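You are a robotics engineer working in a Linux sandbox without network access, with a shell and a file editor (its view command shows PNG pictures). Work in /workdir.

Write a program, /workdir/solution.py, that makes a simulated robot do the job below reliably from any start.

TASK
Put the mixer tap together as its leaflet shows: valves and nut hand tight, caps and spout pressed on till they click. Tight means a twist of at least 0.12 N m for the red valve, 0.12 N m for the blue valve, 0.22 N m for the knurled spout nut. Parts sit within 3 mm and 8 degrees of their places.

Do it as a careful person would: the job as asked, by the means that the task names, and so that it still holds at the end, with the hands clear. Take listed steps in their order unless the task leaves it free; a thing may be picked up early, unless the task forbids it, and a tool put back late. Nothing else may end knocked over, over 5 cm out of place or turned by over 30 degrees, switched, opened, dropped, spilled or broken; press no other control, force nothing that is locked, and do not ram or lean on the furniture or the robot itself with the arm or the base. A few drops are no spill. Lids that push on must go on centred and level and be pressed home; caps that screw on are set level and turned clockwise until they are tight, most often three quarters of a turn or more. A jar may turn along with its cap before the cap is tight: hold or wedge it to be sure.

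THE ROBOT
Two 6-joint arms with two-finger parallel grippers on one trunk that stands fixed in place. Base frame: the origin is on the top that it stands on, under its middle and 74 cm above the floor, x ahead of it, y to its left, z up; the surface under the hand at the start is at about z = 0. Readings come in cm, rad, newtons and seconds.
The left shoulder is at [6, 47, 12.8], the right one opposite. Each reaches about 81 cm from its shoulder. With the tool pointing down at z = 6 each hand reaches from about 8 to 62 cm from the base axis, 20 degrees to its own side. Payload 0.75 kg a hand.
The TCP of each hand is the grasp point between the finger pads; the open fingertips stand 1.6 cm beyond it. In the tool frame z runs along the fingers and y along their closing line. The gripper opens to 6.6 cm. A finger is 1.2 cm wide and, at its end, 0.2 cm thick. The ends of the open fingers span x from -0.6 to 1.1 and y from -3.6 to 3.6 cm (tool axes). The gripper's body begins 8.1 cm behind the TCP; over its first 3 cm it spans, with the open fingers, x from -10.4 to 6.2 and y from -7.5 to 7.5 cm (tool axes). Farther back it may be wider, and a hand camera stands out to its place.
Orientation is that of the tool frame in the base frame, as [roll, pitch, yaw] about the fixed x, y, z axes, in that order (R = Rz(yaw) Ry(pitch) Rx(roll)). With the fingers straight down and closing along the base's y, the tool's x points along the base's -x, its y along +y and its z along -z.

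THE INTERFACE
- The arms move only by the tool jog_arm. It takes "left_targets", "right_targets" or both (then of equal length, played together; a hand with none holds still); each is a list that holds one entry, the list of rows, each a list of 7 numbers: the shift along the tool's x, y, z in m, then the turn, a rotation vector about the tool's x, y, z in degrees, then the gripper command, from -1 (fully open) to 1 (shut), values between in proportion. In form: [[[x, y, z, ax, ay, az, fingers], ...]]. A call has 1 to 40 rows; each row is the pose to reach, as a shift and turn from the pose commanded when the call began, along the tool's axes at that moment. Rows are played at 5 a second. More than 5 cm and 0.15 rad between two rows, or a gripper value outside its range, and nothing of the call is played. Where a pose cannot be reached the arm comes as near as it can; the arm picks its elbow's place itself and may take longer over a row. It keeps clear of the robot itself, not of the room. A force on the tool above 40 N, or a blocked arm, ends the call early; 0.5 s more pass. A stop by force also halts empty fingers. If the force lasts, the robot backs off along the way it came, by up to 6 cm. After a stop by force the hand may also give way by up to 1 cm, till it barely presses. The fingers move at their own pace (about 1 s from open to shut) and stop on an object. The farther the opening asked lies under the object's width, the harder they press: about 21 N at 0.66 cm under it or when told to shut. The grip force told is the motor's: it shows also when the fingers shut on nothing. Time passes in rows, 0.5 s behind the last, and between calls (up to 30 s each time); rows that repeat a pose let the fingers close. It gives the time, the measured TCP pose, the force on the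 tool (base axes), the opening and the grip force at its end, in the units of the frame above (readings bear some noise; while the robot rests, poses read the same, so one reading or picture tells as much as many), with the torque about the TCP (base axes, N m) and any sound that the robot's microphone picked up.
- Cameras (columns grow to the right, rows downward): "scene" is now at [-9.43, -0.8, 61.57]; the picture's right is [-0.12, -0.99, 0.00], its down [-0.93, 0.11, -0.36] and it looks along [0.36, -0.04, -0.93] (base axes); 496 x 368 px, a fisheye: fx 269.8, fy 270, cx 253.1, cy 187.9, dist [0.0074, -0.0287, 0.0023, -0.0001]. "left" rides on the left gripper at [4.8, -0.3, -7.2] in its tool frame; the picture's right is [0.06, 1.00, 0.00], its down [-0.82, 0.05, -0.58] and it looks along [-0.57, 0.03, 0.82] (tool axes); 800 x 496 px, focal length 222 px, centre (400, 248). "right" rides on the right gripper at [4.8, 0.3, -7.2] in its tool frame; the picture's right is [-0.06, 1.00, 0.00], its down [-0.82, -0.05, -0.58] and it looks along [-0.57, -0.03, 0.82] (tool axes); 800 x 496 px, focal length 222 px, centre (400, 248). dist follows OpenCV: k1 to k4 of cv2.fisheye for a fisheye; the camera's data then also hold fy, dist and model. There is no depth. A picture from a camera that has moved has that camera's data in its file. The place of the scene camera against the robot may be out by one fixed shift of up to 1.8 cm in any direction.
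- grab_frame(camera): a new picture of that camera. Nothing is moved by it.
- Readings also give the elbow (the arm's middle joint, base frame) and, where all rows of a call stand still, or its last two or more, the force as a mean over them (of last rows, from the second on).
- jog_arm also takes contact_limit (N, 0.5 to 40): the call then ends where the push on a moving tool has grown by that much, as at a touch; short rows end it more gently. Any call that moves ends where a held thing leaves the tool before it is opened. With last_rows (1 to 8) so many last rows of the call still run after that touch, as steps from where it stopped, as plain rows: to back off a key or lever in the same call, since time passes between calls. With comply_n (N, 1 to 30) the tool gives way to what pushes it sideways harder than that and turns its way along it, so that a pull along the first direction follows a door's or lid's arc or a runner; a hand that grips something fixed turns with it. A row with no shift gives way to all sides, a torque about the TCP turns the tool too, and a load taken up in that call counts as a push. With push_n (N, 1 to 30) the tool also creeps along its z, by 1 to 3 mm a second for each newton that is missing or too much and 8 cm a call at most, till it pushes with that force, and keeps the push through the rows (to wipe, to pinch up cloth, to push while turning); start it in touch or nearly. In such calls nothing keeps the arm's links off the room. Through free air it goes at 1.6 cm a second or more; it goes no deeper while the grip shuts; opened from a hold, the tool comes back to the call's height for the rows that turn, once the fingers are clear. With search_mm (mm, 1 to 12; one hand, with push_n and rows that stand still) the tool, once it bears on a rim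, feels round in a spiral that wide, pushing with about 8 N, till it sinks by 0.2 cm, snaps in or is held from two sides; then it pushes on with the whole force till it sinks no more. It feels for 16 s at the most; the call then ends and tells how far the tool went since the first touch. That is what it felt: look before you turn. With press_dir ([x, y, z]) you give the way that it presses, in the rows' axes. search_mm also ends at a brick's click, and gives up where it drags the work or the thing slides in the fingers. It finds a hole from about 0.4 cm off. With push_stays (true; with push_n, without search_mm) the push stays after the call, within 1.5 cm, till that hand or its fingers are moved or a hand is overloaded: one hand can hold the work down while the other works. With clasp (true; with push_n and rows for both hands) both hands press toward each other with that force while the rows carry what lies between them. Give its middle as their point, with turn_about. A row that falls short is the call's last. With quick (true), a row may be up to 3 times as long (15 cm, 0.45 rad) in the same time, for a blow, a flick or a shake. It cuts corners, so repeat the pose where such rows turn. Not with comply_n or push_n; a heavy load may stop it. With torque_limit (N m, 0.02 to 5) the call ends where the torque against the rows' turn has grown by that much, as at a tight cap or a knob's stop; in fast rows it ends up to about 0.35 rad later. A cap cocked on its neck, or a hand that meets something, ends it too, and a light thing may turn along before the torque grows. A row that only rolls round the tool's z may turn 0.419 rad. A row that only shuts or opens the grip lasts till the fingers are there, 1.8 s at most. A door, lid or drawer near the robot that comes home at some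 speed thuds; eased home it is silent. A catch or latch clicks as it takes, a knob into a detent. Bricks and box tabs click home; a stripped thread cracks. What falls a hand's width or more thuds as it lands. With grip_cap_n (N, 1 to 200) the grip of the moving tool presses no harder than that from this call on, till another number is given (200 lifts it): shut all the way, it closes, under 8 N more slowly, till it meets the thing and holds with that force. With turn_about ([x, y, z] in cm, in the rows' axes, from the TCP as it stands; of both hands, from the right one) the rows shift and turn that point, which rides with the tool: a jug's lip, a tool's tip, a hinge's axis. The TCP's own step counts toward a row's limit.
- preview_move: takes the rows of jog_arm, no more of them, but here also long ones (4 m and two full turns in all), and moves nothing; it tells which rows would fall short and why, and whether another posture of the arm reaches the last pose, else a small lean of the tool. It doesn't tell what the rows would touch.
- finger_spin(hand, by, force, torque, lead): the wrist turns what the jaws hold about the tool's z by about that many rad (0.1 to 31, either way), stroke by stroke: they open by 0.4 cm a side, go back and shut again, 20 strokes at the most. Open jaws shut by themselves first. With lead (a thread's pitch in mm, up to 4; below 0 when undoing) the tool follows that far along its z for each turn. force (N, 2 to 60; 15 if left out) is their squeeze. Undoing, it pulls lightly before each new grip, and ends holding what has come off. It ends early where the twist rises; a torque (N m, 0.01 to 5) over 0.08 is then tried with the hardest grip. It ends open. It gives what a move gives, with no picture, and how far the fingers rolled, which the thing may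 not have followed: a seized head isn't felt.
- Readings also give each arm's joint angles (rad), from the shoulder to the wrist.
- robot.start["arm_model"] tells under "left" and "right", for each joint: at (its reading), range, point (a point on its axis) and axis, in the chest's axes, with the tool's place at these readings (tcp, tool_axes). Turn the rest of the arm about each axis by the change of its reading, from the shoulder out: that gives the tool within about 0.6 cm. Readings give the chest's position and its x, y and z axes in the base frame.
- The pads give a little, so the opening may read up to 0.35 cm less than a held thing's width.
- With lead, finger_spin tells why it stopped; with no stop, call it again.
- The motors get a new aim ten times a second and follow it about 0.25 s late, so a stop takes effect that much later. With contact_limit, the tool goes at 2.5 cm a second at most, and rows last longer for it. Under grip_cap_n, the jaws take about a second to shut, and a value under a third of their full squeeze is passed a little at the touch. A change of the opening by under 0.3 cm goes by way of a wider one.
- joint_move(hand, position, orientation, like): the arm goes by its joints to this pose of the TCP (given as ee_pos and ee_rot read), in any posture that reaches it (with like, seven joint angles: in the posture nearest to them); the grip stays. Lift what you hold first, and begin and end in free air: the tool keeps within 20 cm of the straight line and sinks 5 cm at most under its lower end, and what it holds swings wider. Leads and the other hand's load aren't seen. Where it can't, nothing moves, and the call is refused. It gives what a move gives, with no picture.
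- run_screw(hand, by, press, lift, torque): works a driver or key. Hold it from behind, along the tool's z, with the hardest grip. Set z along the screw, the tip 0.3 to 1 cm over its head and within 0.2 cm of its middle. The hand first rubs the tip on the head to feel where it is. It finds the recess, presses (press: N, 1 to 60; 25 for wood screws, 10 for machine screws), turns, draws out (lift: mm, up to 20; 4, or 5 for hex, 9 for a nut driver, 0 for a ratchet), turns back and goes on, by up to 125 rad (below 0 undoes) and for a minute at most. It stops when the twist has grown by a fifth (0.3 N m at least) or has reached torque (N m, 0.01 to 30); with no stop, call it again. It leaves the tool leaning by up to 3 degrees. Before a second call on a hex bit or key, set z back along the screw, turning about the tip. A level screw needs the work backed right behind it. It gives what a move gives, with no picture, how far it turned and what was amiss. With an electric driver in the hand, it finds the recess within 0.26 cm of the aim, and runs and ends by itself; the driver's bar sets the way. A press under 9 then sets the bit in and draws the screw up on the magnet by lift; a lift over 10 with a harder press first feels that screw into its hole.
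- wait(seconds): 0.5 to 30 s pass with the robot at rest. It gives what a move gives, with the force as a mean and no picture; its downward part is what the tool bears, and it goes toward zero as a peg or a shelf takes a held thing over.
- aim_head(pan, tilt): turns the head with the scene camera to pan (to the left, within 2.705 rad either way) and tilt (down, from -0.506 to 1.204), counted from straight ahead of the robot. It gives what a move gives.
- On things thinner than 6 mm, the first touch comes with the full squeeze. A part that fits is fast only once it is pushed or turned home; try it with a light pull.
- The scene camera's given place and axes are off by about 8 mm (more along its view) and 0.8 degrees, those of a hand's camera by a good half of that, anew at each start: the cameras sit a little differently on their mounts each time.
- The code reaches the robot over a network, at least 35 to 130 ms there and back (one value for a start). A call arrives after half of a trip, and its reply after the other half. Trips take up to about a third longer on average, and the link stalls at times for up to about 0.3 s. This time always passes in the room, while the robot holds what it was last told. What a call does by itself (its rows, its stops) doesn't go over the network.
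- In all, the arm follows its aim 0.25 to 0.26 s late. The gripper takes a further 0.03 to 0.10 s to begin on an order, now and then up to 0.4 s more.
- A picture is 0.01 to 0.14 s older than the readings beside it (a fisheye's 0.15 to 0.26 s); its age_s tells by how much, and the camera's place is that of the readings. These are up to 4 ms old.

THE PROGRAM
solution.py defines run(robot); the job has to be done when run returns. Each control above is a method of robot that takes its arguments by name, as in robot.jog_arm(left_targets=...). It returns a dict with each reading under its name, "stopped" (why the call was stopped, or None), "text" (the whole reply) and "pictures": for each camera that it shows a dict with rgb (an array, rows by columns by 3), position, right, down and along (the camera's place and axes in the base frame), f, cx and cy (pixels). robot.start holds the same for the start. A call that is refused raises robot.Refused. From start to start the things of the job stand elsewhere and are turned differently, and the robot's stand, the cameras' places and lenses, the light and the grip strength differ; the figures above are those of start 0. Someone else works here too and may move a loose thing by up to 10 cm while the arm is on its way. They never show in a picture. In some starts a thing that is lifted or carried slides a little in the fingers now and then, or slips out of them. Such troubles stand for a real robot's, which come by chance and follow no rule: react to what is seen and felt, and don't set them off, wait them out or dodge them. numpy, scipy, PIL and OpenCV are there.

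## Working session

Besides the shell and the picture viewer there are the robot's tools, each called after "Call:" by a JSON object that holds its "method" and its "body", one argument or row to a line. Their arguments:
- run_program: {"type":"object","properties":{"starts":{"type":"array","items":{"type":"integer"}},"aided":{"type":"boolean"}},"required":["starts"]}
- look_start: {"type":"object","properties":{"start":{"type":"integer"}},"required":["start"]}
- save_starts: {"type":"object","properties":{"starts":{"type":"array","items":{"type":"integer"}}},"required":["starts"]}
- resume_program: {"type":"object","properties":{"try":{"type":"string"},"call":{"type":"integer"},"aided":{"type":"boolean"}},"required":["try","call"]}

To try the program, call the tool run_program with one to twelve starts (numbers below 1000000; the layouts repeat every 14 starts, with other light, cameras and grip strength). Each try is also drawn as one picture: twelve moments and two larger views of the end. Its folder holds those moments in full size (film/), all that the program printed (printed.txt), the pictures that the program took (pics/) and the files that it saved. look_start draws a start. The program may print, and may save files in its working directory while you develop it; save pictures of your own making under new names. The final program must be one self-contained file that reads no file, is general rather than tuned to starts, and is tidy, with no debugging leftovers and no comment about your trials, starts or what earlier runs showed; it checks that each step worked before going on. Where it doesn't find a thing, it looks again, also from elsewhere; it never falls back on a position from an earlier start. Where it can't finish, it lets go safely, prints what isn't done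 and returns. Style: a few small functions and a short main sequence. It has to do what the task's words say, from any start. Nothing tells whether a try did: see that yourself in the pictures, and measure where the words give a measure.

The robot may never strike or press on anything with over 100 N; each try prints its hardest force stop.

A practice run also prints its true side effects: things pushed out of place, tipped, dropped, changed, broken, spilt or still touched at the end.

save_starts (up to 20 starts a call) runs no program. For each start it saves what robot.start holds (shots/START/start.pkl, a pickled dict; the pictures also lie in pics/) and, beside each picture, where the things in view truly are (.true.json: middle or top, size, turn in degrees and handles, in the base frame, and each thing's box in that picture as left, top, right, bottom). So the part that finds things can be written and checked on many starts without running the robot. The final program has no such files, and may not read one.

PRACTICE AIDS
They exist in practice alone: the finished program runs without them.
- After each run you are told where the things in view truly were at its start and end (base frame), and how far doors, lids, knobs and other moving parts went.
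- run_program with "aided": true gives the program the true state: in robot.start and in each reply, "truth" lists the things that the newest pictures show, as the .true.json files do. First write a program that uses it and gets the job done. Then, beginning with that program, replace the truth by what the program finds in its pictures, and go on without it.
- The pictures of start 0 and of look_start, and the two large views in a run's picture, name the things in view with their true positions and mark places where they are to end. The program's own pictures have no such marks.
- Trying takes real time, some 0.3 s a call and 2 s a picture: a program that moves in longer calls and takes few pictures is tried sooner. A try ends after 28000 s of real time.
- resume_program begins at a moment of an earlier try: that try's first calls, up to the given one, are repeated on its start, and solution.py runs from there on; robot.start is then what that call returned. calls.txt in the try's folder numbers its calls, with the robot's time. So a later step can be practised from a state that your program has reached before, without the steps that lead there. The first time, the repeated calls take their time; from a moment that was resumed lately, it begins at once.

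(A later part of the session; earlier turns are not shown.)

```bash
cd /workdir; cat src/40_arm.py src/50_calibration.py src/55_finding.py
```

```text
# ---------------------------------------------------------------- arms

UPPER_ARM, ELBOW_BEND, FOREARM, HAND = 30.586, 0.196, 30.0, 19.975
JOINT_LIMITS = np.array([(-3.0, 3.0), (-1.7, 1.2), (0.42, 3.0), (-3.0, 3.0), (0.25, 2.15), (-2.95, 2.95)])
JOINT_AT_REST = np.array([0.3, 0.6, 0.6, 1.5, 1.5, 2.0]) / 1000
WIDEST = 6.6
KEEP_OUT = np.array([(0, 3.3, -2.5, 14.9), (0, -3.3, -2.5, 14.9), (0, 3.4, -8.2, 16.8), (0, -3.4, -8.2, 16.8), (-5.8, 0, -17.2, 19.1)])


def sag(joints):
    """How far gravity pulls each joint past its command."""
    return np.array([0, 8 + 21 * np.sin(joints[1] + ELBOW_BEND), 7, 0, 0, 0]) / 1000


def friction(joints):
    """How far each joint trails its command while it moves."""
    return np.array([3, 12 + 8 * abs(np.sin(joints[1] + ELBOW_BEND)), 9, 3, 4.5, 4.5]) / 1000


class Arm:
    """One arm with its camera. Its poses are calibrated and given in the jig's frame."""

    def __init__(self, robot, name):
        self.robot, self.name = robot, name
        self.side = 1 if name == "left" else -1
        self.shoulder = np.array([6, 47 * self.side, 12.8])
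        self.base, self.offsets, self.sounds = np.eye(4), np.zeros(6), ""
        self.read(robot.start)
        self.mount = inv(self.forward(self.joints)) @ Picture(robot.start["pictures"][name]).pose
        self.command, self.trend = self.joints - sag(self.joints) / 3, np.zeros(6)
        self.opening, self.parked, self.jig_views, self.failures = WIDEST, True, [], []
        self.part, self.hold, self.dropped = None, None, False

    def elbow(self, joints):
        turned = about("z", -self.side * joints[..., 0]) @ about("y", joints[..., 1] + ELBOW_BEND)
        return frame(self.shoulder) @ turned @ up(UPPER_ARM)

    def forward(self, joints):
        q = np.moveaxis(joints, -1, 0)
        wrist = self.elbow(joints) @ about("y", q[2] - ELBOW_BEND) @ up(FOREARM)
        return wrist @ about("z", -self.side * q[3]) @ about("y", q[4]) @ about("z", -self.side * q[5]) @ up(HAND)

    def inverse(self, pose):
        x, y, z = np.moveaxis(pose[..., :3, 3] - HAND * pose[..., :3, 2] - self.shoulder, -1, 0)
        swing, rise, span = np.arctan2(y, x), np.arctan2(np.hypot(x, y), z), np.sqrt(x * x + y * y + z * z)
        excess = UPPER_ARM ** 2 - FOREARM ** 2
        upper = rise - np.arccos(np.minimum((span ** 2 + excess) / (2 * UPPER_ARM * span), 1))
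        lower = rise + np.arccos(np.minimum((span ** 2 - excess) / (2 * FOREARM * span), 1))
        hand = about("y", -lower) @ about("z", -swing) @ pose
        return np.stack([-self.side * swing, upper - ELBOW_BEND, lower - upper + ELBOW_BEND,
                         -self.side * np.arctan2(hand[..., 1, 2], hand[..., 0, 2]), np.arccos(hand[..., 2, 2].clip(-1, 1)),
                         -self.side * np.arctan2(hand[..., 2, 1], -hand[..., 2, 0])], -1)

    def pose_at(self, joints):
        return self.base @ self.forward(joints + self.offsets)

    def joints_for(self, pose):
        return self.inverse(inv(self.base) @ pose) - self.offsets

    def reaches(self, pose, slack=0.0):
        joints = self.joints_for(pose)
        return ((joints > JOINT_LIMITS[:, 0] - slack) & (joints < JOINT_LIMITS[:, 1] + slack)).all(-1)

    @property
    def pose(self):
        return self.pose_at(self.joints)

    def body_gap(self, poses):
        """How far the hand stays from the zone round the arm's foot that the robot keeps it out of."""
        foot = apply(self.base, [(*self.shoulder[:2], 2)])
        return (norm(apply(poses, KEEP_OUT[:, :3]) - foot, axis=-1) - KEEP_OUT[:, 3]).min(-1)

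    def read(self, reply):
        turn = Rotation.from_euler("xyz", reply[f"{self.name}_ee_rot"]).as_rotvec()
        self.joints = self.inverse(frame(reply[f"{self.name}_ee_pos"], turn))
        self.width = reply[f"{self.name}_width"]
        self.force, self.torque = (np.array(reply[f"{self.name}_{key}"]) for key in ("contact_force", "wrist_torque"))
        self.sounds += str(reply.get("heard", ""))
        return reply

    def route(self, start, goal, step):
        """Joint angles from one set to another, the tool going round the shoulder at an even climb."""
        ends = self.forward(np.array([start, goal]))
        places = ends[:, :3, 3] - self.shoulder
        polar = np.column_stack([np.hypot(*places.T[:2]), np.arctan2(*places.T[1::-1]), places[:, 2]])
        swing = abs(polar[1, 1] - polar[0, 1]) * polar[:, 0].max()
        turned = max(abs(goal - start)[3:].max(), norm(untwist(inv(ends[0]) @ ends[1])[3:]))
        count = int(max(np.hypot(swing, norm((polar[1] - polar[0])[::2])) / step, turned / 0.11)) + 1
        shares = np.arange(1, count + 1)[:, None] / count
        radius, angle, height = (polar[0] + shares * (polar[1] - polar[0])).T
        blend = start + shares * (goal - start)
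        poses = self.forward(blend)
        poses[:, :3, 3] = np.column_stack([radius * np.cos(angle), radius * np.sin(angle), height]) + self.shoulder
        joints = self.inverse(poses)
        fine = ((joints > JOINT_LIMITS[:, 0] - 0.1) & (joints < JOINT_LIMITS[:, 1] + 0.04)).all()
        return joints if fine else blend

    def move(self, *poses, step=3.5, opening=None):
        """Goes through the poses in free air, pausing at each so as not to cut the corner."""
        self.opening = self.opening if opening is None else min(opening, WIDEST)
        path = [self.joints]
        for pose in poses:
            if not self.reaches(pose, slack=0.05):
                raise Trouble(f"a place is out of the {self.name} arm's reach")
            path.extend([path[-1]] * 2 * (len(path) > 1) + [*self.route(path[-1], self.joints_for(pose), step)])
        stopped = self.follow(path[1:])
        if stopped:
            raise Trouble(f"the {self.name} arm was stopped on its way: {stopped}")

    def settle(self, pose):
        """A slow move that waits till the joints have caught up. A hand that pressed on something rises in several goes."""
        for _ in range(3):
            path = self.route(self.joints, self.joints_for(pose), 0.8)
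            stopped = self.follow([*path, path[-1]])
            if stopped or self.pose[2, 3] > pose[2, 3] - 0.5:
                break
        return stopped

    def steer(self, pose, point):
        """The change of the shoulder's lift and of the wrist that puts the tool's point where the pose has it."""
        def misses(change):
            reached = self.pose_at(self.joints + np.insert(change, (0, 1), 0))
            return np.r_[(apply(reached, [point]) - apply(pose, [point]))[0], 10 * untwist(reached @ inv(pose))[5]]
        return np.insert(least_squares(misses, np.zeros(4), method="lm").x, (0, 1), 0)

    def hop(self, pose, point):
        """Brings the tool's point down onto its place in the pose, and presses a little beyond.

        The joints stick, so the last stretch is left to the shoulder, with a trim by the wrist.
        """
        goal = self.joints_for(pose)
        down = np.eye(6)[1] / norm((inv(self.base) @ pose)[:2, 3] - self.shoulder[:2])
        self.settle(self.pose_at(goal - 1.4 * down))
        self.settle(self.pose_at(goal - 0.6 * down))
        for beyond, enough in (0.35, -0.2), (0.25, 0.1), (0.25, 0.1):
            end = self.joints + self.steer(pose, point) * (1, 1, 1, 0.6, 0.6, 0.6) + beyond * down
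            self.follow([*np.linspace(self.joints, end, 4)[1:], end])
            if apply(self.pose - pose, [point])[0, 2] < enough or self.force[2] > 18:
                break

    def balls(self, joints, width, load=()):
        """Balls that fill the hand, its load and the forearm at these joint angles."""
        local, poses = np.vstack([hand_balls(width), *load]), self.pose_at(joints)
        elbow = (self.base @ self.elbow(joints + self.offsets))[..., None, :3, 3]
        forearm = elbow + np.linspace(0, 0.85, 6)[:, None] * (apply(poses, [(0, 0, -HAND)]) - elbow)
        return np.concatenate([apply(poses, local[:, :3]), forearm], -2), np.r_[local[:, 3], np.full(6, 3.5)]

    def follow(self, path):
        """Goes through joint angles, each command led by what sag and friction will take; tells why it stopped."""
        commands, first, last = [self.command], self.joints, self.joints
        for joints in path:
            moving = abs(joints - last) > JOINT_AT_REST
            self.trend = np.where(moving, np.sign(joints - last), self.trend)
            command = np.where(moving, joints - sag(joints) + friction(joints) * self.trend, commands[-1])
            stride = untwist(inv(self.forward(commands[-1])) @ self.forward(command))
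            rows = int(max(norm(stride[:3]) / 4.6, norm(stride[3:]) / 0.135)) + 1
            commands.extend(np.linspace(commands[-1], command, rows + 1)[1:])
            last = np.where(moving, joints, last)
        for start in range(0, len(commands) - 1, 23):
            poses = self.forward(np.array(commands[start:start + 24]))
            stopped = self.jog(untwist(inv(poses[0]) @ poses[1:]))["stopped"]
            if stopped:
                self.command = self.joints - sag(self.joints)
                return stopped
        self.command = np.where(last != first, self.joints - sag(self.joints) + friction(self.joints) * self.trend, self.command)
        return None

    def jog(self, twists, **options):
        grip = 1 - 2 * self.opening / WIDEST
        rows = [[*row[:3] / 100, *np.degrees(row[3:]), grip] for row in np.array(twists, float)]
        reply = self.read(self.robot.jog_arm(**{f"{self.name}_targets": [np.array(rows).tolist()]}, **options))
        rest, play = self.joints - sag(self.joints), friction(self.joints) * ("push_n" not in options)
        self.command = rest + np.clip(self.command - rest, -play, play)
        if "left the tool" in str(reply["stopped"]):
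            self.dropped = True
            raise Trouble(f"the {self.name} hand lost what it held")
        return reply

    def grip(self, opening):
        self.opening = min(opening, WIDEST)
        self.jog(np.zeros((1, 6)))

    def press(self, force, **options):
        """Pushes straight down, whichever way the hand leans."""
        self.jog(np.zeros((8, 6)), push_n=force, press_dir=(-self.pose[2, :3]).tolist(), **options)

    def look(self):
        picture = Picture(self.robot.grab_frame(camera=self.name)["pictures"][self.name])
        picture.arm, picture.joints, picture.width = self, self.joints, self.width
        picture.pose = self.pose @ self.mount
        picture.hide(fingers(self.width, 8) + knuckles(self.width), self.pose, margin=3)
        return picture


# ---------------------------------------------------------------- calibration

JIG_PROBES = [("red", lattice([-4], np.linspace(7, 11, 6), [BOARD_TOP]), 3),
              ("blue", lattice([-4], np.linspace(-11, -7, 6), [BOARD_TOP]), 3),
              ("wood", lattice((-4.7, 4.4), np.linspace(-13.8, 13.8, 14), [BOARD_TOP]), 1),
              ("wood", lattice((-4, -1.3, 1.3, 4), (-13.8, 13.8), [BOARD_TOP]), 1),
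              ("wood", lattice([-4], (-12, -6, 6, 12), [BOARD_TOP]), 1),
              ("table", lattice([5.6], np.linspace(-13.8, 13.8, 14), [BOARD_TOP]), 1),
              ("table", lattice([-5.7], np.linspace(-13.8, 13.8, 14), [0]), 1),
              ("table", lattice((-4, -1.3, 1.3, 4), (-15.6, 15.6), [1]), 1)]


def fit_jig(picture):
    masks, best = colour_masks(picture), (-np.inf, None)
    masks = {colour: cv2.GaussianBlur(mask.astype("f4"), (0, 0), 1.5) for colour, mask in masks.items()}
    for yaw in np.radians(np.arange(-45, 46, 5)):
        poses = frame(lattice(np.arange(15, 60), np.arange(-35, 36), [0])) @ about("z", yaw)
        scores = sum(weight * sample(masks[colour], picture.project(apply(poses, points))).sum(1)
                     for colour, points, weight in JIG_PROBES)
        best = max(best, (scores.max(), poses[scores.argmax()]), key=lambda entry: entry[0])
    return Fit([picture], JIG, best[1], (1, 1, 0.7, 0.015, 0.015, 0.05), (4, 3, 2, 2))


def find_jig(robot):
    """The jig's pose in the base frame, as the scene camera sees it."""
    for pan, tilt in (0, 1.0), (-0.25, 0.85), (0.25, 1.1):
        robot.aim_head(pan=pan, tilt=tilt)
        fit = fit_jig(Picture(robot.grab_frame(camera="scene")["pictures"]["scene"]))
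        note("jig", fit.quality, fit.pose[:3, 3])
        if fit.quality > 0.25:
            return frame(fit.pose[:3, 3] * (1, 1, 0)) @ about("z", heading(fit.pose))
    raise Trouble("the jig is not to be seen")


def calibrate_mount(arm):
    """Finds how the camera sits on the hand, from the open fingers in its picture."""
    picture = arm.look()
    picture.pose, picture.free[3:-3, 3:-3] = arm.mount, 1
    solids = fingers(picture.width)
    points, normals, _ = visible_edges(picture, solids, np.eye(4), 3)
    points, normals = points[points[:, 2] > -1.2], normals[points[:, 2] > -1.2]
    outward = 0.12 * normals @ arm.mount[:3, :2].T
    probes = [("dark", points - outward, 1), ("light", points + outward, 1)]
    guess = colour_search(picture, probes, np.eye(4), np.array([0.5, 0.5, 0.5, 0, 0, 0]), np.eye(4))
    picture.free[int(picture.project(apply(guess, [(-1.3, 0, -1.2)]))[0, 1]):] = 0
    picture.hide(knuckles(picture.width), guess)
    fit = Fit([picture], solids, guess, (0.4, 0.4, 0.4, 0.008, 0.008, 0.008))
    if fit.quality > 0.45:
        arm.mount = inv(fit.pose) @ arm.mount
    note("mount", fit.quality)


def sight_jig(picture, solids):
    """Fits the jig in a hand camera's picture; a good fit also refines the arm's calibration."""
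    arm = picture.arm
    tool = arm.pose_at(picture.joints)
    picture.pose = tool @ arm.mount
    spread = np.array([1.5, 1.5, 1, 0.06, 0.06, 0.06]) / (1 if len(arm.jig_views) < 3 else 3)
    for attempt in range(4):
        guess = colour_search(picture, JIG_PROBES, np.eye(4), spread, tool, attempt) if attempt else np.eye(4)
        fit = Fit([picture], solids, guess, spread, (10, 6, 4, 3, 2, 2), gap=4, pivot=tool)
        if fit.quality > 0.42 and fit.count > 120:
            noise = inv(fit.information + 1e-3 * np.eye(6)) * 4 + np.diag([0.05] * 3 + [0.002] * 3) ** 2
            arm.jig_views.append((picture.joints, inv(fit.pose) @ tool, np.linalg.cholesky(inv(noise)).T))
            calibrate_arm(arm)
            return fit
    return None


def calibrate_arm(arm):
    """Solves for the joints' offsets and the base's pose that explain all views of the jig."""
    joints, seen, weights = map(np.array, zip(*arm.jig_views))
    spread = np.array([0.015, 0.015, 0.015, 0.05, 0.05, 0.05, 1.5, 1.5, 1, 0.003, 0.003, 0.015])

    def misses(errors):
        told = arm.first_base @ twist(errors[6:]) @ arm.forward(joints + errors[:6])
        scaled = np.einsum("nij,nj->ni", weights, untwist(inv(told) @ seen))
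        return np.r_[(scaled / (1 + (scaled ** 2).sum(1, keepdims=True) / 20) ** 0.25).ravel(), errors / spread]

    errors = least_squares(misses, np.zeros(12), x_scale=spread).x
    arm.offsets, arm.base = errors[:6], arm.first_base @ twist(errors[6:])


# ---------------------------------------------------------------- finding things

CELL = 0.25
CELLS = lattice(np.arange(-42, 42, CELL), np.arange(-50, 50, CELL), [0]).reshape(336, 400, 3)


def footprint(solids, cells=CELLS):
    """The height of the solids over each cell."""
    heights = np.zeros(cells.shape[:2], "f4")
    for solid in sorted(solids, key=lambda solid: solid.points[:, 2].max()):
        outline = cv2.convexHull(((solid.points - cells[0, 0])[:, 1::-1] / CELL).round().astype("i4"))
        cv2.fillConvexPoly(heights, outline, float(solid.points[:, 2].max()))
    return heights


def widened(heights, margin):
    size = 2 * round(abs(margin) / CELL) + 1
    change = cv2.dilate if margin > 0 else cv2.erode
    return change(heights.astype("f4"), cv2.getStructuringElement(cv2.MORPH_ELLIPSE, (size, size)))


def materials_in(picture):
    """For each pixel the material that its colour tells, as an index: chrome for any grey, rim for any other tint."""
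    logs = np.log(cv2.GaussianBlur(picture.image.astype("f4"), (0, 0), 1.0) + 12)
    slope = np.hypot(*(cv2.Sobel(logs, -1, *order, scale=1 / 8) for order in ((1, 0), (0, 1)))).max(2)
    smooth = ((cv2.dilate(slope, np.ones((3, 3))) < 0.02) * picture.free).astype("u1")
    tones = np.log(picture.image.astype("f4") + 12) @ np.array([(1 / 3, 1, 0), (1 / 3, -1, 1), (1 / 3, 0, -1)], "f4")
    pixels = picture.project(CELLS[48:208:4, 60:340:4])
    table = sample(tones, pixels)[sample(smooth, pixels) > 0]
    tones -= np.median(table, 0) if len(table) else (5, 0, 0)
    light, red_green, green_blue = np.moveaxis(tones, 2, 0)
    plain = smooth * (abs(cv2.blur(tones, (3, 3)) + (0.2, 0, 0)) < (0.37, 0.05, 0.06)).all(2)
    _, regions, sizes, _ = cv2.connectedComponentsWithStats(plain, connectivity=4)
    tests = dict(table=plain * (sizes[:, 4] > 1200)[regions] > 0,
                 red=(red_green > 0.6) & (green_blue < 0.35),
                 blue=(red_green + green_blue < -0.5) & (green_blue < -0.2),
                 green=(red_green < -0.25) & (green_blue > 0.2),
                 wood=(red_green + green_blue > 0.35) & (red_green > 0),
                 black=light < -0.7, rim=abs(red_green) > 0.25)
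    return np.select(list(tests.values()), [MATERIALS.index(name) for name in tests], MATERIALS.index("chrome")).astype("u1")


def share_of(pictures, materials, heights):
    """For each cell, the share of the pictures that show one of the materials at its height."""
    points = (CELLS + np.multiply.outer(heights, (0, 0, 1)))[::2, ::2]
    wanted, views, hits = np.isin(MATERIALS, materials).astype("u1"), 0.1, 0
    for picture in pictures:
        pixels = picture.project(points)
        weight = sample(picture.free, pixels) * np.clip(2.5 * unit(picture.pose[:3, 3] - points)[..., 2] - 0.8, 0, 1)
        views, hits = views + weight, hits + weight * sample(wanted[picture.materials], pixels)
    return cv2.pyrUp((hits / views).astype("f4"))


def best_views(pictures, points, count, least=0.003):
    """The pictures that show the points best: in full, from near and from above."""
    def merit(picture):
        sight = picture.pose[:3, 3] - np.mean(points, 0)
        return sample(picture.free, picture.project(points)).mean() ** 3 * sight[2] ** 2 / norm(sight) ** 3
    return [picture for picture in sorted(pictures, key=merit)[-count:] if merit(picture) >= least]


def tilt_of(pose):
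    return np.arccos(pose[..., 2, 2].clip(-1, 1))


def locate(pictures, kind, guess, within, others=(), wobble=0.004):
    """The fit of a thing near the guess; it may be tilted from it by about `wobble`."""
    steps = np.linspace(-within, within, 2 * int(min(within / 0.12, 12)) + 1)
    shifts, starts = lattice(steps, steps, [0]), []
    pivot = frame(apply(guess, kind.points).mean(0))
    spins = not (kind.round and kind.radius < 4 and abs(guess[2, 2]) > 0.9)
    for turn in [0] if not spins else [-0.3, -0.15, 0, 0.15, 0.3] if kind.radius < 4 else [-0.04, 0, 0.04]:
        turned = pivot @ about("z", turn) @ inv(pivot) @ guess
        scores = sum(np.prod(scan(picture, kind.solids, turned, shifts), 0) for picture in pictures)
        starts.append((scores.max(), frame(shifts[scores.argmax()]), turned))
    _, shift, turned = max(starts, key=lambda entry: entry[0])
    others = [solid.moved(inv(shift @ turned)) for solid in others if norm(solid.middle - pivot[:3, 3]) < solid.radius + kind.radius + 6]
    return Fit(pictures, kind.solids, shift @ turned, (0.3, 0.3, 0.15, wobble, wobble, 0.1 * spins), (4, 3, 2, 2),
               pivot=shift @ pivot, others=others)


def outline_matches(kind, tilt, shown):
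    """Poses at which the outline of a large thing matches a map of where its material shows."""
    window, peaks, chosen = CELLS[:201, :201] - CELLS[100, 100], [], []
    for angle in np.radians(np.arange(-45, 46, 5) if kind is LEAFLET else np.arange(0, 360, 5)):
        pose = about("z", angle) @ kind.resting(tilt)
        inner = footprint([solid.moved(pose) for solid in kind.solids], window) > 0
        outer = widened(inner, 2.4) - widened(inner, 1)
        scores = cv2.filter2D(shown, -1, inner / inner.sum() - 0.6 * outer / outer.sum(), borderType=cv2.BORDER_CONSTANT)
        tops = np.argwhere(scores == widened(scores, 1))
        peaks += [(scores[i, j], CELLS[i, j], angle, pose) for i, j in tops[np.argsort(scores[tuple(tops.T)])[-3:]]]
    for _, place, angle, pose in sorted(peaks, key=lambda peak: -peak[0]):
        if len(chosen) < 8 and all(norm(place - there) > 4 or abs(wrap(angle - turn)) > 0.25 for there, turn, _ in chosen):
            chosen.append((place, angle, frame(place) @ pose))
    return [pose for _, _, pose in chosen]


def edge_matches(pictures, kind, tilt, allowed, floor):
    """Poses over the allowed cells at which the edges of a small part match those of the pictures."""
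    period = 360 if 0 < tilt < 180 else 1 if kind.round else 360 / len(kind.headings)
    matches, chosen = [], []
    for i, j in itertools.product(*(range(0, size, 16) for size in allowed.shape)):
        tile = np.s_[i:i + 16, j:j + 16]
        places = (CELLS[tile] + floor[tile][..., None] * (0, 0, 1))[allowed[tile]]
        views = best_views(pictures, places.mean(0) + circle(2.5, 1, sides=8), 4) if len(places) else []
        if len(views) < 2:
            continue
        middle, scores = places.mean(0), np.zeros((4, 16, 16), "f4")
        for angle in np.radians(np.arange(0, period, 22.5)):
            guess = frame(middle) @ about("z", angle) @ kind.resting(tilt)
            scores[:len(views), allowed[tile]] = [np.prod(scan(view, kind.solids, guess, places - middle), 0) for view in views]
            fused = np.sort(ndimage.maximum_filter(scores, (1, 3, 3)) + 0.2 * scores, 0)[1:].mean(0)[allowed[tile]]
            matches.append((fused.max(), places[fused.argmax()], frame(places[fused.argmax()] - middle) @ guess))
    for _, place, pose in sorted(matches, key=lambda match: -match[0]):
        if len(chosen) < 8 and all(norm(place - there) > 1.5 for there, _ in chosen):
            chosen.append((place, pose))
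    return [pose for _, pose in chosen]


def find(pictures, kind, tilt, supports, others):
    """Fits of a thing that rests at this tilt on the table or on the supports, clear of all other solids."""
    floor, rest, large = widened(footprint(supports), 0.4), kind.resting(tilt), kind.radius > 4
    free = (widened(footprint(others), 0.4) == 0) & (floor < 4)
    height = floor + min(apply(rest, [(0, 0, kind.waist)])[0, 2], 0.5 if kind.colour == "chrome" else 3)
    shown = share_of(pictures, ["chrome", "black"] if kind.colour == "chrome" else [kind.colour], height) * free
    if large:
        guesses = outline_matches(kind, tilt, shown ** 2)
    elif kind.colour == "chrome":
        guesses = edge_matches(pictures, kind, tilt, free & (widened(widened(shown > 0.45, -0.5), 1) > 0), floor)
    else:
        guesses = edge_matches(pictures, kind, tilt, free & (widened(shown > min(0.3 * kind.height, 0.3), 1.7) > 0), floor)
    if 0 < tilt < 180 and not large:
        guesses += [kind.reversed(guess) for guess in guesses]
    views = [best_views(pictures, apply(guess, kind.balls[:, :3]), 5, 0 if large else 0.003) for guess in guesses]
    return [locate(seen_in, kind, guess, 0.15 * kind.radius if large else 0.4, [*supports, *others])
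            for guess, seen_in in zip(guesses, views) if len(seen_in) > 1]


def unknown_things(pictures, known):
    """Prisms round whatever else stands on the table."""
    standing, prisms = widened(footprint(known), 2) == 0, []
    for level, top in (0.5, 3), (3, 6), (6, 9), (9, 13):
        standing &= share_of(pictures, [name for name in MATERIALS if name not in ("table", "chrome")], level) > 0.75
        labels, count = ndimage.label(widened(widened(standing, -0.6), 0.6))
        for label in range(1, count + 1):
            outline = cv2.convexHull(CELLS[labels == label][:, :2].astype("f4"))[:, 0]
            prisms.append(Solid("black", [(x, y, z) for x, y in outline for z in (-1, top)]))
    return prisms
```

```bash
cd /workdir; cat src/60_planning.py src/65_bench.py
```

```text
# ---------------------------------------------------------------- planning

TABLE = box("table", (-200, 200), (-200, 200), (-5, 0))
LEANS, STEEP_LEANS = np.radians((0, 10, 18, 26, 36, -10, -20, -30)), np.radians((-34, -22, 0, 30, 44, 54))


def clearance(solids, centres, radii, far=4.0):
    """How far each ball is from the nearest solid, up to `far`."""
    flat, gaps = centres.reshape(-1, 3), np.broadcast_to(far + radii, centres.shape[:-1]).flatten()
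    for solid in solids:
        near = np.flatnonzero(norm(flat - solid.middle, axis=1) < solid.radius + gaps)
        gaps[near] = np.minimum(gaps[near], (flat[near] @ solid.planes[:, :3].T + solid.planes[:, 3]).max(1))
    return gaps.reshape(centres.shape[:-1]) - radii


def crowding(arm, poses, width, solids):
    """A cost for each pose, which grows as the hand nears the solids or the table."""
    centres, radii = arm.balls(arm.joints_for(poses), width)
    gaps = clearance(solids, centres, radii, far=2.0)
    gaps = np.minimum(gaps, np.where(radii > 1, centres[..., 2] - radii - 0.3, 2))
    return (0.1 * np.maximum(1.5 - gaps, 0) ** 2 + 10 * np.maximum(0.2 - gaps, 0)).sum(-1)


def lookout(pose, rise, aside=2.5):
    """A pose above and ahead of the given one, from which the fingers do not hide its place."""
    return frame(unit(pose[..., :3, 0] * (1, 1, 0)) * -aside + (0, 0, rise)) @ pose


def awkwardness(arm, tools, width, rise, solids):
    """A cost for coming down into each of these tool poses from `rise` above it; infinite out of reach."""
    joints = arm.joints_for(tools)
    costs = 0.1 * joints[:, 5] ** 2 + 0.1 / np.maximum(joints[:, 2] - 0.4, 0.01) ** 2 + 8 * np.maximum(1.5 - arm.body_gap(tools), 0) ** 2
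    for failed in arm.failures:
        costs += 12 * np.exp(-norm(untwist(inv(failed) @ tools) / (4, 4, 4, 0.3, 0.3, 0.3), axis=1) ** 2)
    fine = arm.reaches(tools) & arm.reaches(up(rise + 0.5) @ tools) & arm.reaches(lookout(tools, rise))
    if fine.any():
        costs[fine] += crowding(arm, tools[fine], width, solids) + crowding(arm, lookout(tools[fine], rise), WIDEST, solids)
    return np.where(fine, costs, np.inf)


def rise_over(part, tool):
    """How far a hand that grips the part has to rise to be clear of it."""
    top = max(solid.points[:, 2].max() for solid in part.solids)
    return np.clip(top - apply(tool, [PAD])[0, 2], 0.3, 6.2) + 1.7


def grips(part):
    """Groups of tool poses that take the part; those of one group hold it alike."""
    kind, axis = part.kind, part.pose[:3, 2]
    point = apply(part.pose, [(0, 0, kind.grip if axis[2] > 0.7 else kind.waist)])[0]
    if part.upright or (kind is HANDLE and axis[2] > 0.7):
        yaws = heading(part.pose) + (np.array([0, np.pi]) if kind is RING and point[2] > 1.6 else kind.headings)
        return [up(0.35 * abs(lean) * (kind.height > 1)) @ pointing(point, yaws, lean) @ frame(-PAD)
                for lean in LEANS if kind is not RING or abs(lean) < 0.2]
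    point[2] = max(point[2], 0.85)
    groups = [ALL_ROUND] if axis[2] < -0.85 else np.arctan2(axis[1], axis[0]) + np.array([[0], [np.pi]])
    return [pointing(point, yaws, lean) @ frame(-PAD) for lean in STEEP_LEANS for yaws in groups]


def onto_tap(kind, place):
    """The ways in which a part may go onto the tap: its poses, their costs, and how far above them the hand stops and starts."""
    def ways(hold):
        spins = kind.headings - kind.headings[0] if kind.keyed else ALL_ROUND
        swivels_in_fingers = kind is HANDLE and hold[2, 2] > -0.995
        return place @ about("z", spins), 80 * swivels_in_fingers, max(kind.inside - kind.seat - 0.4, 0), kind.clear - kind.seat + 1.8
    return ways


def onto_table(kind, spot, tilt=0):
    """The ways in which a part may be put on the table with little drop: about upright, or lying at a tilt along the spot's x."""
    def ways(hold):
        if hold[2, 2] < -0.85 and not tilt:
            return spot @ about("z", ALL_ROUND), 0, 0, 2
        turned = pointing((0, 0, 0), 0, np.radians(np.arange(-60, 91, 4))) @ hold
        turned = about("z", -np.arctan2(turned[:, 1, 2], turned[:, 0, 2])) @ turned
        turned[:, :3, 3] = -apply(turned, kind.points).mean(1) + turned[:, :3, 3]
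        turned[:, 2, 3] -= apply(turned, kind.points)[..., 2].min(1)
        balls = hand_balls(kind.width)
        drops = np.maximum((balls[:, 3] + 0.7 * (balls[:, 3] > 1) - apply(turned @ inv(hold), balls[:, :3])[..., 2]).max(1), 0)
        turned[:, 2, 3] += drops
        costs = ((tilt_of(turned) - tilt) / (0.15 if tilt or kind.height > 6 else 0.3)) ** 2 + 2 * drops
        best, spins = np.argsort(costs)[:4], ALL_ROUND[:1] if tilt else ALL_ROUND
        return (spot @ about("z", spins)[:, None] @ turned[best]).reshape(-1, 4, 4), np.tile(costs[best], len(spins)), 0, 2
    return ways


Leg = collections.namedtuple("Leg", "cost arm hold goal")


def best_leg(bench, part, ways):
    """The best way for one arm to take a part and bring it to a goal; the hold is the part's pose in the tool's frame."""
    solids, width, legs = bench.obstacles(part), part.kind.opening, [Leg(np.inf, None, None, None)]
    for arm, tools in itertools.product(bench.arms, grips(part)):
        taking = awkwardness(arm, tools, width, rise_over(part, tools[0]) + 1, solids)
        if taking.min() < np.inf:
            hold = inv(tools[taking.argmin()]) @ part.pose
            goals, costs, low, high = ways(hold)
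            costs = costs + awkwardness(arm, up(low) @ goals @ inv(hold), width, high - low, solids)
            leaning = tilt_of(about("x", np.pi) @ tools[0]) ** 2 * (15 if part.upright else 2)
            legs.append(Leg(taking.min() + costs.min() + leaning, arm, hold, goals[costs.argmin()]))
    return min(legs, key=lambda leg: leg.cost)


def onto_side(bench, part, spot, then):
    """The leg that lays a part on its side so that the next one goes best in those ways, with the cost of both."""
    pose, legs = part.pose, []
    for yaw in ALL_ROUND[::2]:
        leg = best_leg(bench, part, onto_table(part.kind, spot @ about("z", yaw), np.radians(part.kind.tilts[0])))
        if leg.arm:
            part.put(leg.goal)
        legs.append(leg._replace(cost=leg.cost + best_leg(bench, part, then).cost))
        part.put(pose)
    return min(legs, key=lambda leg: leg.cost)


def free_spot(bench, part, shared=False):
    """An open place on the table, not far from the part; a shared one lies in reach of both arms."""
    spots = lattice(np.arange(-27, -6), np.arange(-36, 37), [0])
    room = clearance(bench.obstacles(part), spots + (0, 0, 0.3), 0.0, far=part.kind.radius + (5 if part.upright else 9))
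    spans = np.array([norm(spots[:, :2] - apply(arm.base, [arm.shoulder])[0, :2], axis=1) for arm in bench.arms])
    nearest = norm(part.pose[:2, 3] - [apply(arm.base, [arm.shoulder])[0, :2] for arm in bench.arms], axis=1).argmin()
    stretch = np.maximum(abs((spans.max(0) if shared else spans[nearest]) - 42) - 11, 0)
    return frame(spots[np.argmax(room - 0.4 * stretch - 0.02 * norm(spots - part.pose[:3, 3], axis=1))])


def raised(arm, pose, height):
    """The pose lifted to that height, and drawn towards the shoulder as far as the arm's reach demands."""
    inward = unit((apply(arm.base, [arm.shoulder])[0] - pose[:3, 3]) * (1, 1, 0))
    shifts = np.r_[np.arange(0, 15, 0.5), -np.arange(0, 15, 0.5)]
    poses = frame(shifts[:, None] * inward + (0, 0, max(height - pose[2, 3], 0))) @ pose
    fine = arm.reaches(poses)
    return poses[fine.argmax()] if fine.any() else pose


def lift(arm, rise):
    stopped = arm.settle(raised(arm, arm.pose, arm.pose[2, 3] + rise))
    if stopped:
        raise Trouble(f"the {arm.name} hand cannot rise: {stopped}")


def travel(bench, arm, goal, opening=None):
    """Moves the hand to the goal, over everything that is in its way."""
    for other in bench.arms:
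        if other is not arm and not other.parked:
            park(bench, other)
    solids, routes, width = [TABLE, *bench.obstacles(arm.part)], [], max(arm.width, opening or arm.opening)
    load = [np.column_stack([apply(arm.hold, arm.part.kind.balls[:, :3]), arm.part.kind.balls[:, 3]])] if arm.part else ()
    for height in max(arm.pose[2, 3], goal[2, 3]) + np.arange(0, 24, 2):
        corners = [raised(arm, arm.pose, height), raised(arm, goal, height)]
        path = np.vstack([arm.joints_for(corners[0]), arm.route(*arm.joints_for(np.array(corners)), 2.0)])
        gap = clearance(solids, *arm.balls(path, width, load)).min()
        routes.append((min(gap, 1.8) - 0.02 * height, corners))
        if gap > 1.8:
            break
    arm.parked = False
    stops = [arm.pose, *max(routes, key=lambda route: route[0])[1], goal]
    arm.move(*[pose for pose, last in zip(stops[1:-1], stops) if min(norm(pose - last), norm(pose - goal)) > 0.2], goal, opening=opening)


def park(bench, arm):
    arm.parked = True
    travel(bench, arm, arm.base @ pointing((25, 38 * arm.side, 28), -0.4 * arm.side), opening=WIDEST)
    arm.parked = True

# ---------------------------------------------------------------- the bench and what is on it

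# Views for the left hand, mirrored for the right one: x, y, z, and yaw and lean in degrees.
TABLE_VIEWS = [(30, 38, 25, 0, 0), (39, 44, 25, 35, 0), (42, 32, 24, 0, 12), (39, 17, 23, -20, 15), (31, 16, 23, -90, 0),
               (27, 13, 22, 0, 0), (18, 15, 22, -5, -5), (19, 17, 22, -90, 0), (13, 23, 22, -150, 0), (9, 21, 23, 155, 0),
               (15, 29, 23, 0, 0), (27, 30, 24, 80, 0)]
JIG_VIEWS = [(-7, 4, 15, 0, 5), (-3, 9, 14, -80, -5), (0, 12, 14, -130, 0), (-8, 12, 14, -35, 20), (-4, 6, 16, 40, -5),
             (-3, 3, 12, -30, -8)]
ALL_PARTS = [PLATE, SPOUT, RED_VALVE, BLUE_VALVE, RED_CAP, BLUE_CAP, LIMITER, NUT, *[RING] * 3, *[HANDLE] * 2, *[SHROUD] * 2, *[SEAT] * 2]


def view_pose(arm, x, y, z, yaw, lean):
    return pointing((x, y * arm.side, z), np.radians(yaw) * arm.side, np.radians(lean))


class Bench:
    """The two arms and all that is known of the things on the table, in the jig's frame."""

    def __init__(self, robot):
        self.robot, self.arms = robot, [Arm(robot, name) for name in ("left", "right")]
        self.parts, self.fixtures, self.clutter, self.robot_solids = [], {}, [], []
        self.last_seen, self.random = np.array([-15.0, 0, 0]), np.random.default_rng(0)

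    def obstacles(self, without=None):
        others = [*self.fixtures.values(), *(part for part in self.parts if part is not without)]
        return [*JIG, *self.robot_solids, *self.clutter, *(hull for thing in others for hull in thing.hulls)]

    def solids(self, without=None):
        others = [*self.fixtures.values(), *(part for part in self.parts if part is not without)]
        return [*JIG, *(solid for thing in others for solid in thing.solids)]

    def tap(self):
        return [*JIG, *(solid for part in self.parts if part.fitted and part.kind not in BUSHES for solid in part.solids)]

    def spout_home(self):
        return self.fixtures[STAND].pose @ up(0.6)

    def busy_arms(self):
        return [arm for arm in self.arms if not arm.parked]

    def fitted(self, kind, y):
        return next((part for part in self.parts if part.fitted and part.kind is kind and abs(part.pose[1, 3] - y) < 2), None)

    def missing(self):
        counts = collections.Counter(ALL_PARTS) - collections.Counter(part.kind for part in self.parts)
        return list(counts.elements())

    def lose(self, part):
        self.parts.remove(part)
        self.last_seen = part.pose[:3, 3]

    def set_up(self):
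        """Finds the jig, calibrates both arms on it and takes stock of the table."""
        for arm in self.arms:
            arm.move(pointing((25, 38 * arm.side, 28), -0.4 * arm.side))
        base, pictures = inv(find_jig(self.robot)), []
        self.robot_solids = [solid.moved(base) for solid in (cylinder("black", 5.5, -1, 8), cylinder("black", 3, -1, 60))]
        for arm in self.arms:
            arm.base = arm.first_base = base
            calibrate_mount(arm)
            poses = [*(base @ view_pose(arm, *view) for view in TABLE_VIEWS), *(view_pose(arm, *view) for view in JIG_VIEWS)]
            for index, pose in enumerate(poses):
                if index == len(TABLE_VIEWS):
                    arm.move(raised(arm, poses[index], 24))
                arm.move(raised(arm, pose, 0))
                pictures.append(arm.look())
                sight_jig(pictures[-1], JIG)
            if len(arm.jig_views) < 4:
                raise Trouble(f"the {arm.name} hand's camera does not find the jig")
            arm.move(raised(arm, arm.pose, 24), base @ pointing((25, 38 * arm.side, 28), -0.4 * arm.side))
        for picture in pictures:
            picture.pose = picture.arm.pose_at(picture.joints) @ picture.arm.mount
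        self.take_stock(pictures, fallen=False)
        self.clutter = unknown_things(pictures, self.solids())

    def take_stock(self, pictures, fallen):
        """Forgets the loose parts that are no longer where they were, and looks for all that are missing."""
        for picture in pictures:
            picture.materials = materials_in(picture)
        for kind in STAND, RACK, LEAFLET:
            if kind not in self.fixtures:
                fit = max(find(pictures, kind, 0, [], self.solids()), key=lambda fit: fit.quality)
                self.fixtures[kind] = Part(kind, frame(fit.pose[:3, 3] * (1, 1, 0)) @ about("z", heading(fit.pose)))
        self.parts = [part for part in self.parts if part.fitted or self.still_there(pictures, part)]
        for kind, count in collections.Counter(self.missing()).items():
            for fit in sorted(self.sightings(pictures, kind, fallen), key=lambda fit: -fit.quality):
                alone = all(norm((fit.pose - part.pose)[:3, 3]) > 1.5 for part in self.parts if part.kind is kind)
                if count and alone and fit.quality > kind.sure * (1 if fallen else 0.8):
                    note("found", kind.name, fit.quality, fit.pose[:3, 3], np.degrees(tilt_of(fit.pose)))
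                    self.parts.append(Part(kind, fit.pose, strayed=fallen))
                    count -= 1

    def still_there(self, pictures, part):
        points = apply(part.pose, part.kind.balls[:, :3])
        views = [view for view in best_views(pictures, points, 4)
                 if sample(view.free, view.project(points)).all() and unit(view.pose[:3, 3] - points[0])[2] > 0.6]
        return len(views) < 2 or locate(views, part.kind, part.pose, 0.4, self.solids(part)).quality > 0.17

    def sightings(self, pictures, kind, fallen):
        """Fits of a kind of part wherever it may rest."""
        supports = [*self.fixtures[RACK].solids] if kind is RING or fallen else []
        for part in self.parts:
            if part.kind is PLATE and kind.radius < 4 and (part.fitted or kind.colour not in ("chrome", "black")):
                supports += part.solids
        if kind.radius < 4 and fallen:
            supports += [*JIG[:4], *self.fixtures[STAND].solids[:2]]
        others = [solid for solid in (*self.solids(), *self.robot_solids, *self.clutter) if solid not in supports]
        tilts = [0] * (kind is not SPOUT) + [*kind.tilts] * fallen
        fits = [fit for tilt in tilts for fit in find(pictures, kind, tilt, supports, others)]
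        if kind is SPOUT:
            home = self.spout_home()
            fits.append(locate(best_views(pictures, apply(home, kind.balls[:, :3]), 5, 0), kind, home, 0.3, self.solids()))
        return fits

    def look_from(self, arm, poses):
        pictures = []
        for pose in poses:
            for height in pose[2, 3] + np.array([0, 4, 8]):
                view = raised(arm, pose, height)
                if arm.reaches(view) and crowding(arm, view, WIDEST, self.obstacles()) < 0.05:
                    travel(self, arm, view, opening=WIDEST)
                    pictures.append(arm.look())
                    break
        return pictures

    def search(self):
        """Looks for the missing parts: round where one was seen last, then all over the table, from other places each time."""
        for attempt in range(3):
            if not self.missing():
                return
            shift = frame(self.random.uniform(-2, 2, 3) * (1, 1, 0))
            if attempt:
                pictures = [picture for arm in self.arms
                            for picture in self.look_from(arm, [shift @ arm.base @ view_pose(arm, *view) for view in TABLE_VIEWS])]
            else:
                arm = min(self.arms, key=lambda arm: norm(apply(arm.base, [arm.shoulder]) - self.last_seen))
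                yaw = np.arctan2(*(self.last_seen - apply(arm.base, [arm.shoulder])[0])[1::-1])
                middle = shift @ frame((*self.last_seen[:2], 17)) @ about("z", yaw)
                views = [(7, 0, 0, 0, 10), (2, 8, 0, -50, 0), (-5, 5, 0, -20, 0), (-5, -5, 0, 20, 0), (2, -8, 0, 50, 0), (0, 0, 0, 0, -5)]
                pictures = self.look_from(arm, [middle @ view_pose(arm, *view) for view in views])
            if pictures:
                self.take_stock(pictures, fallen=True)
```

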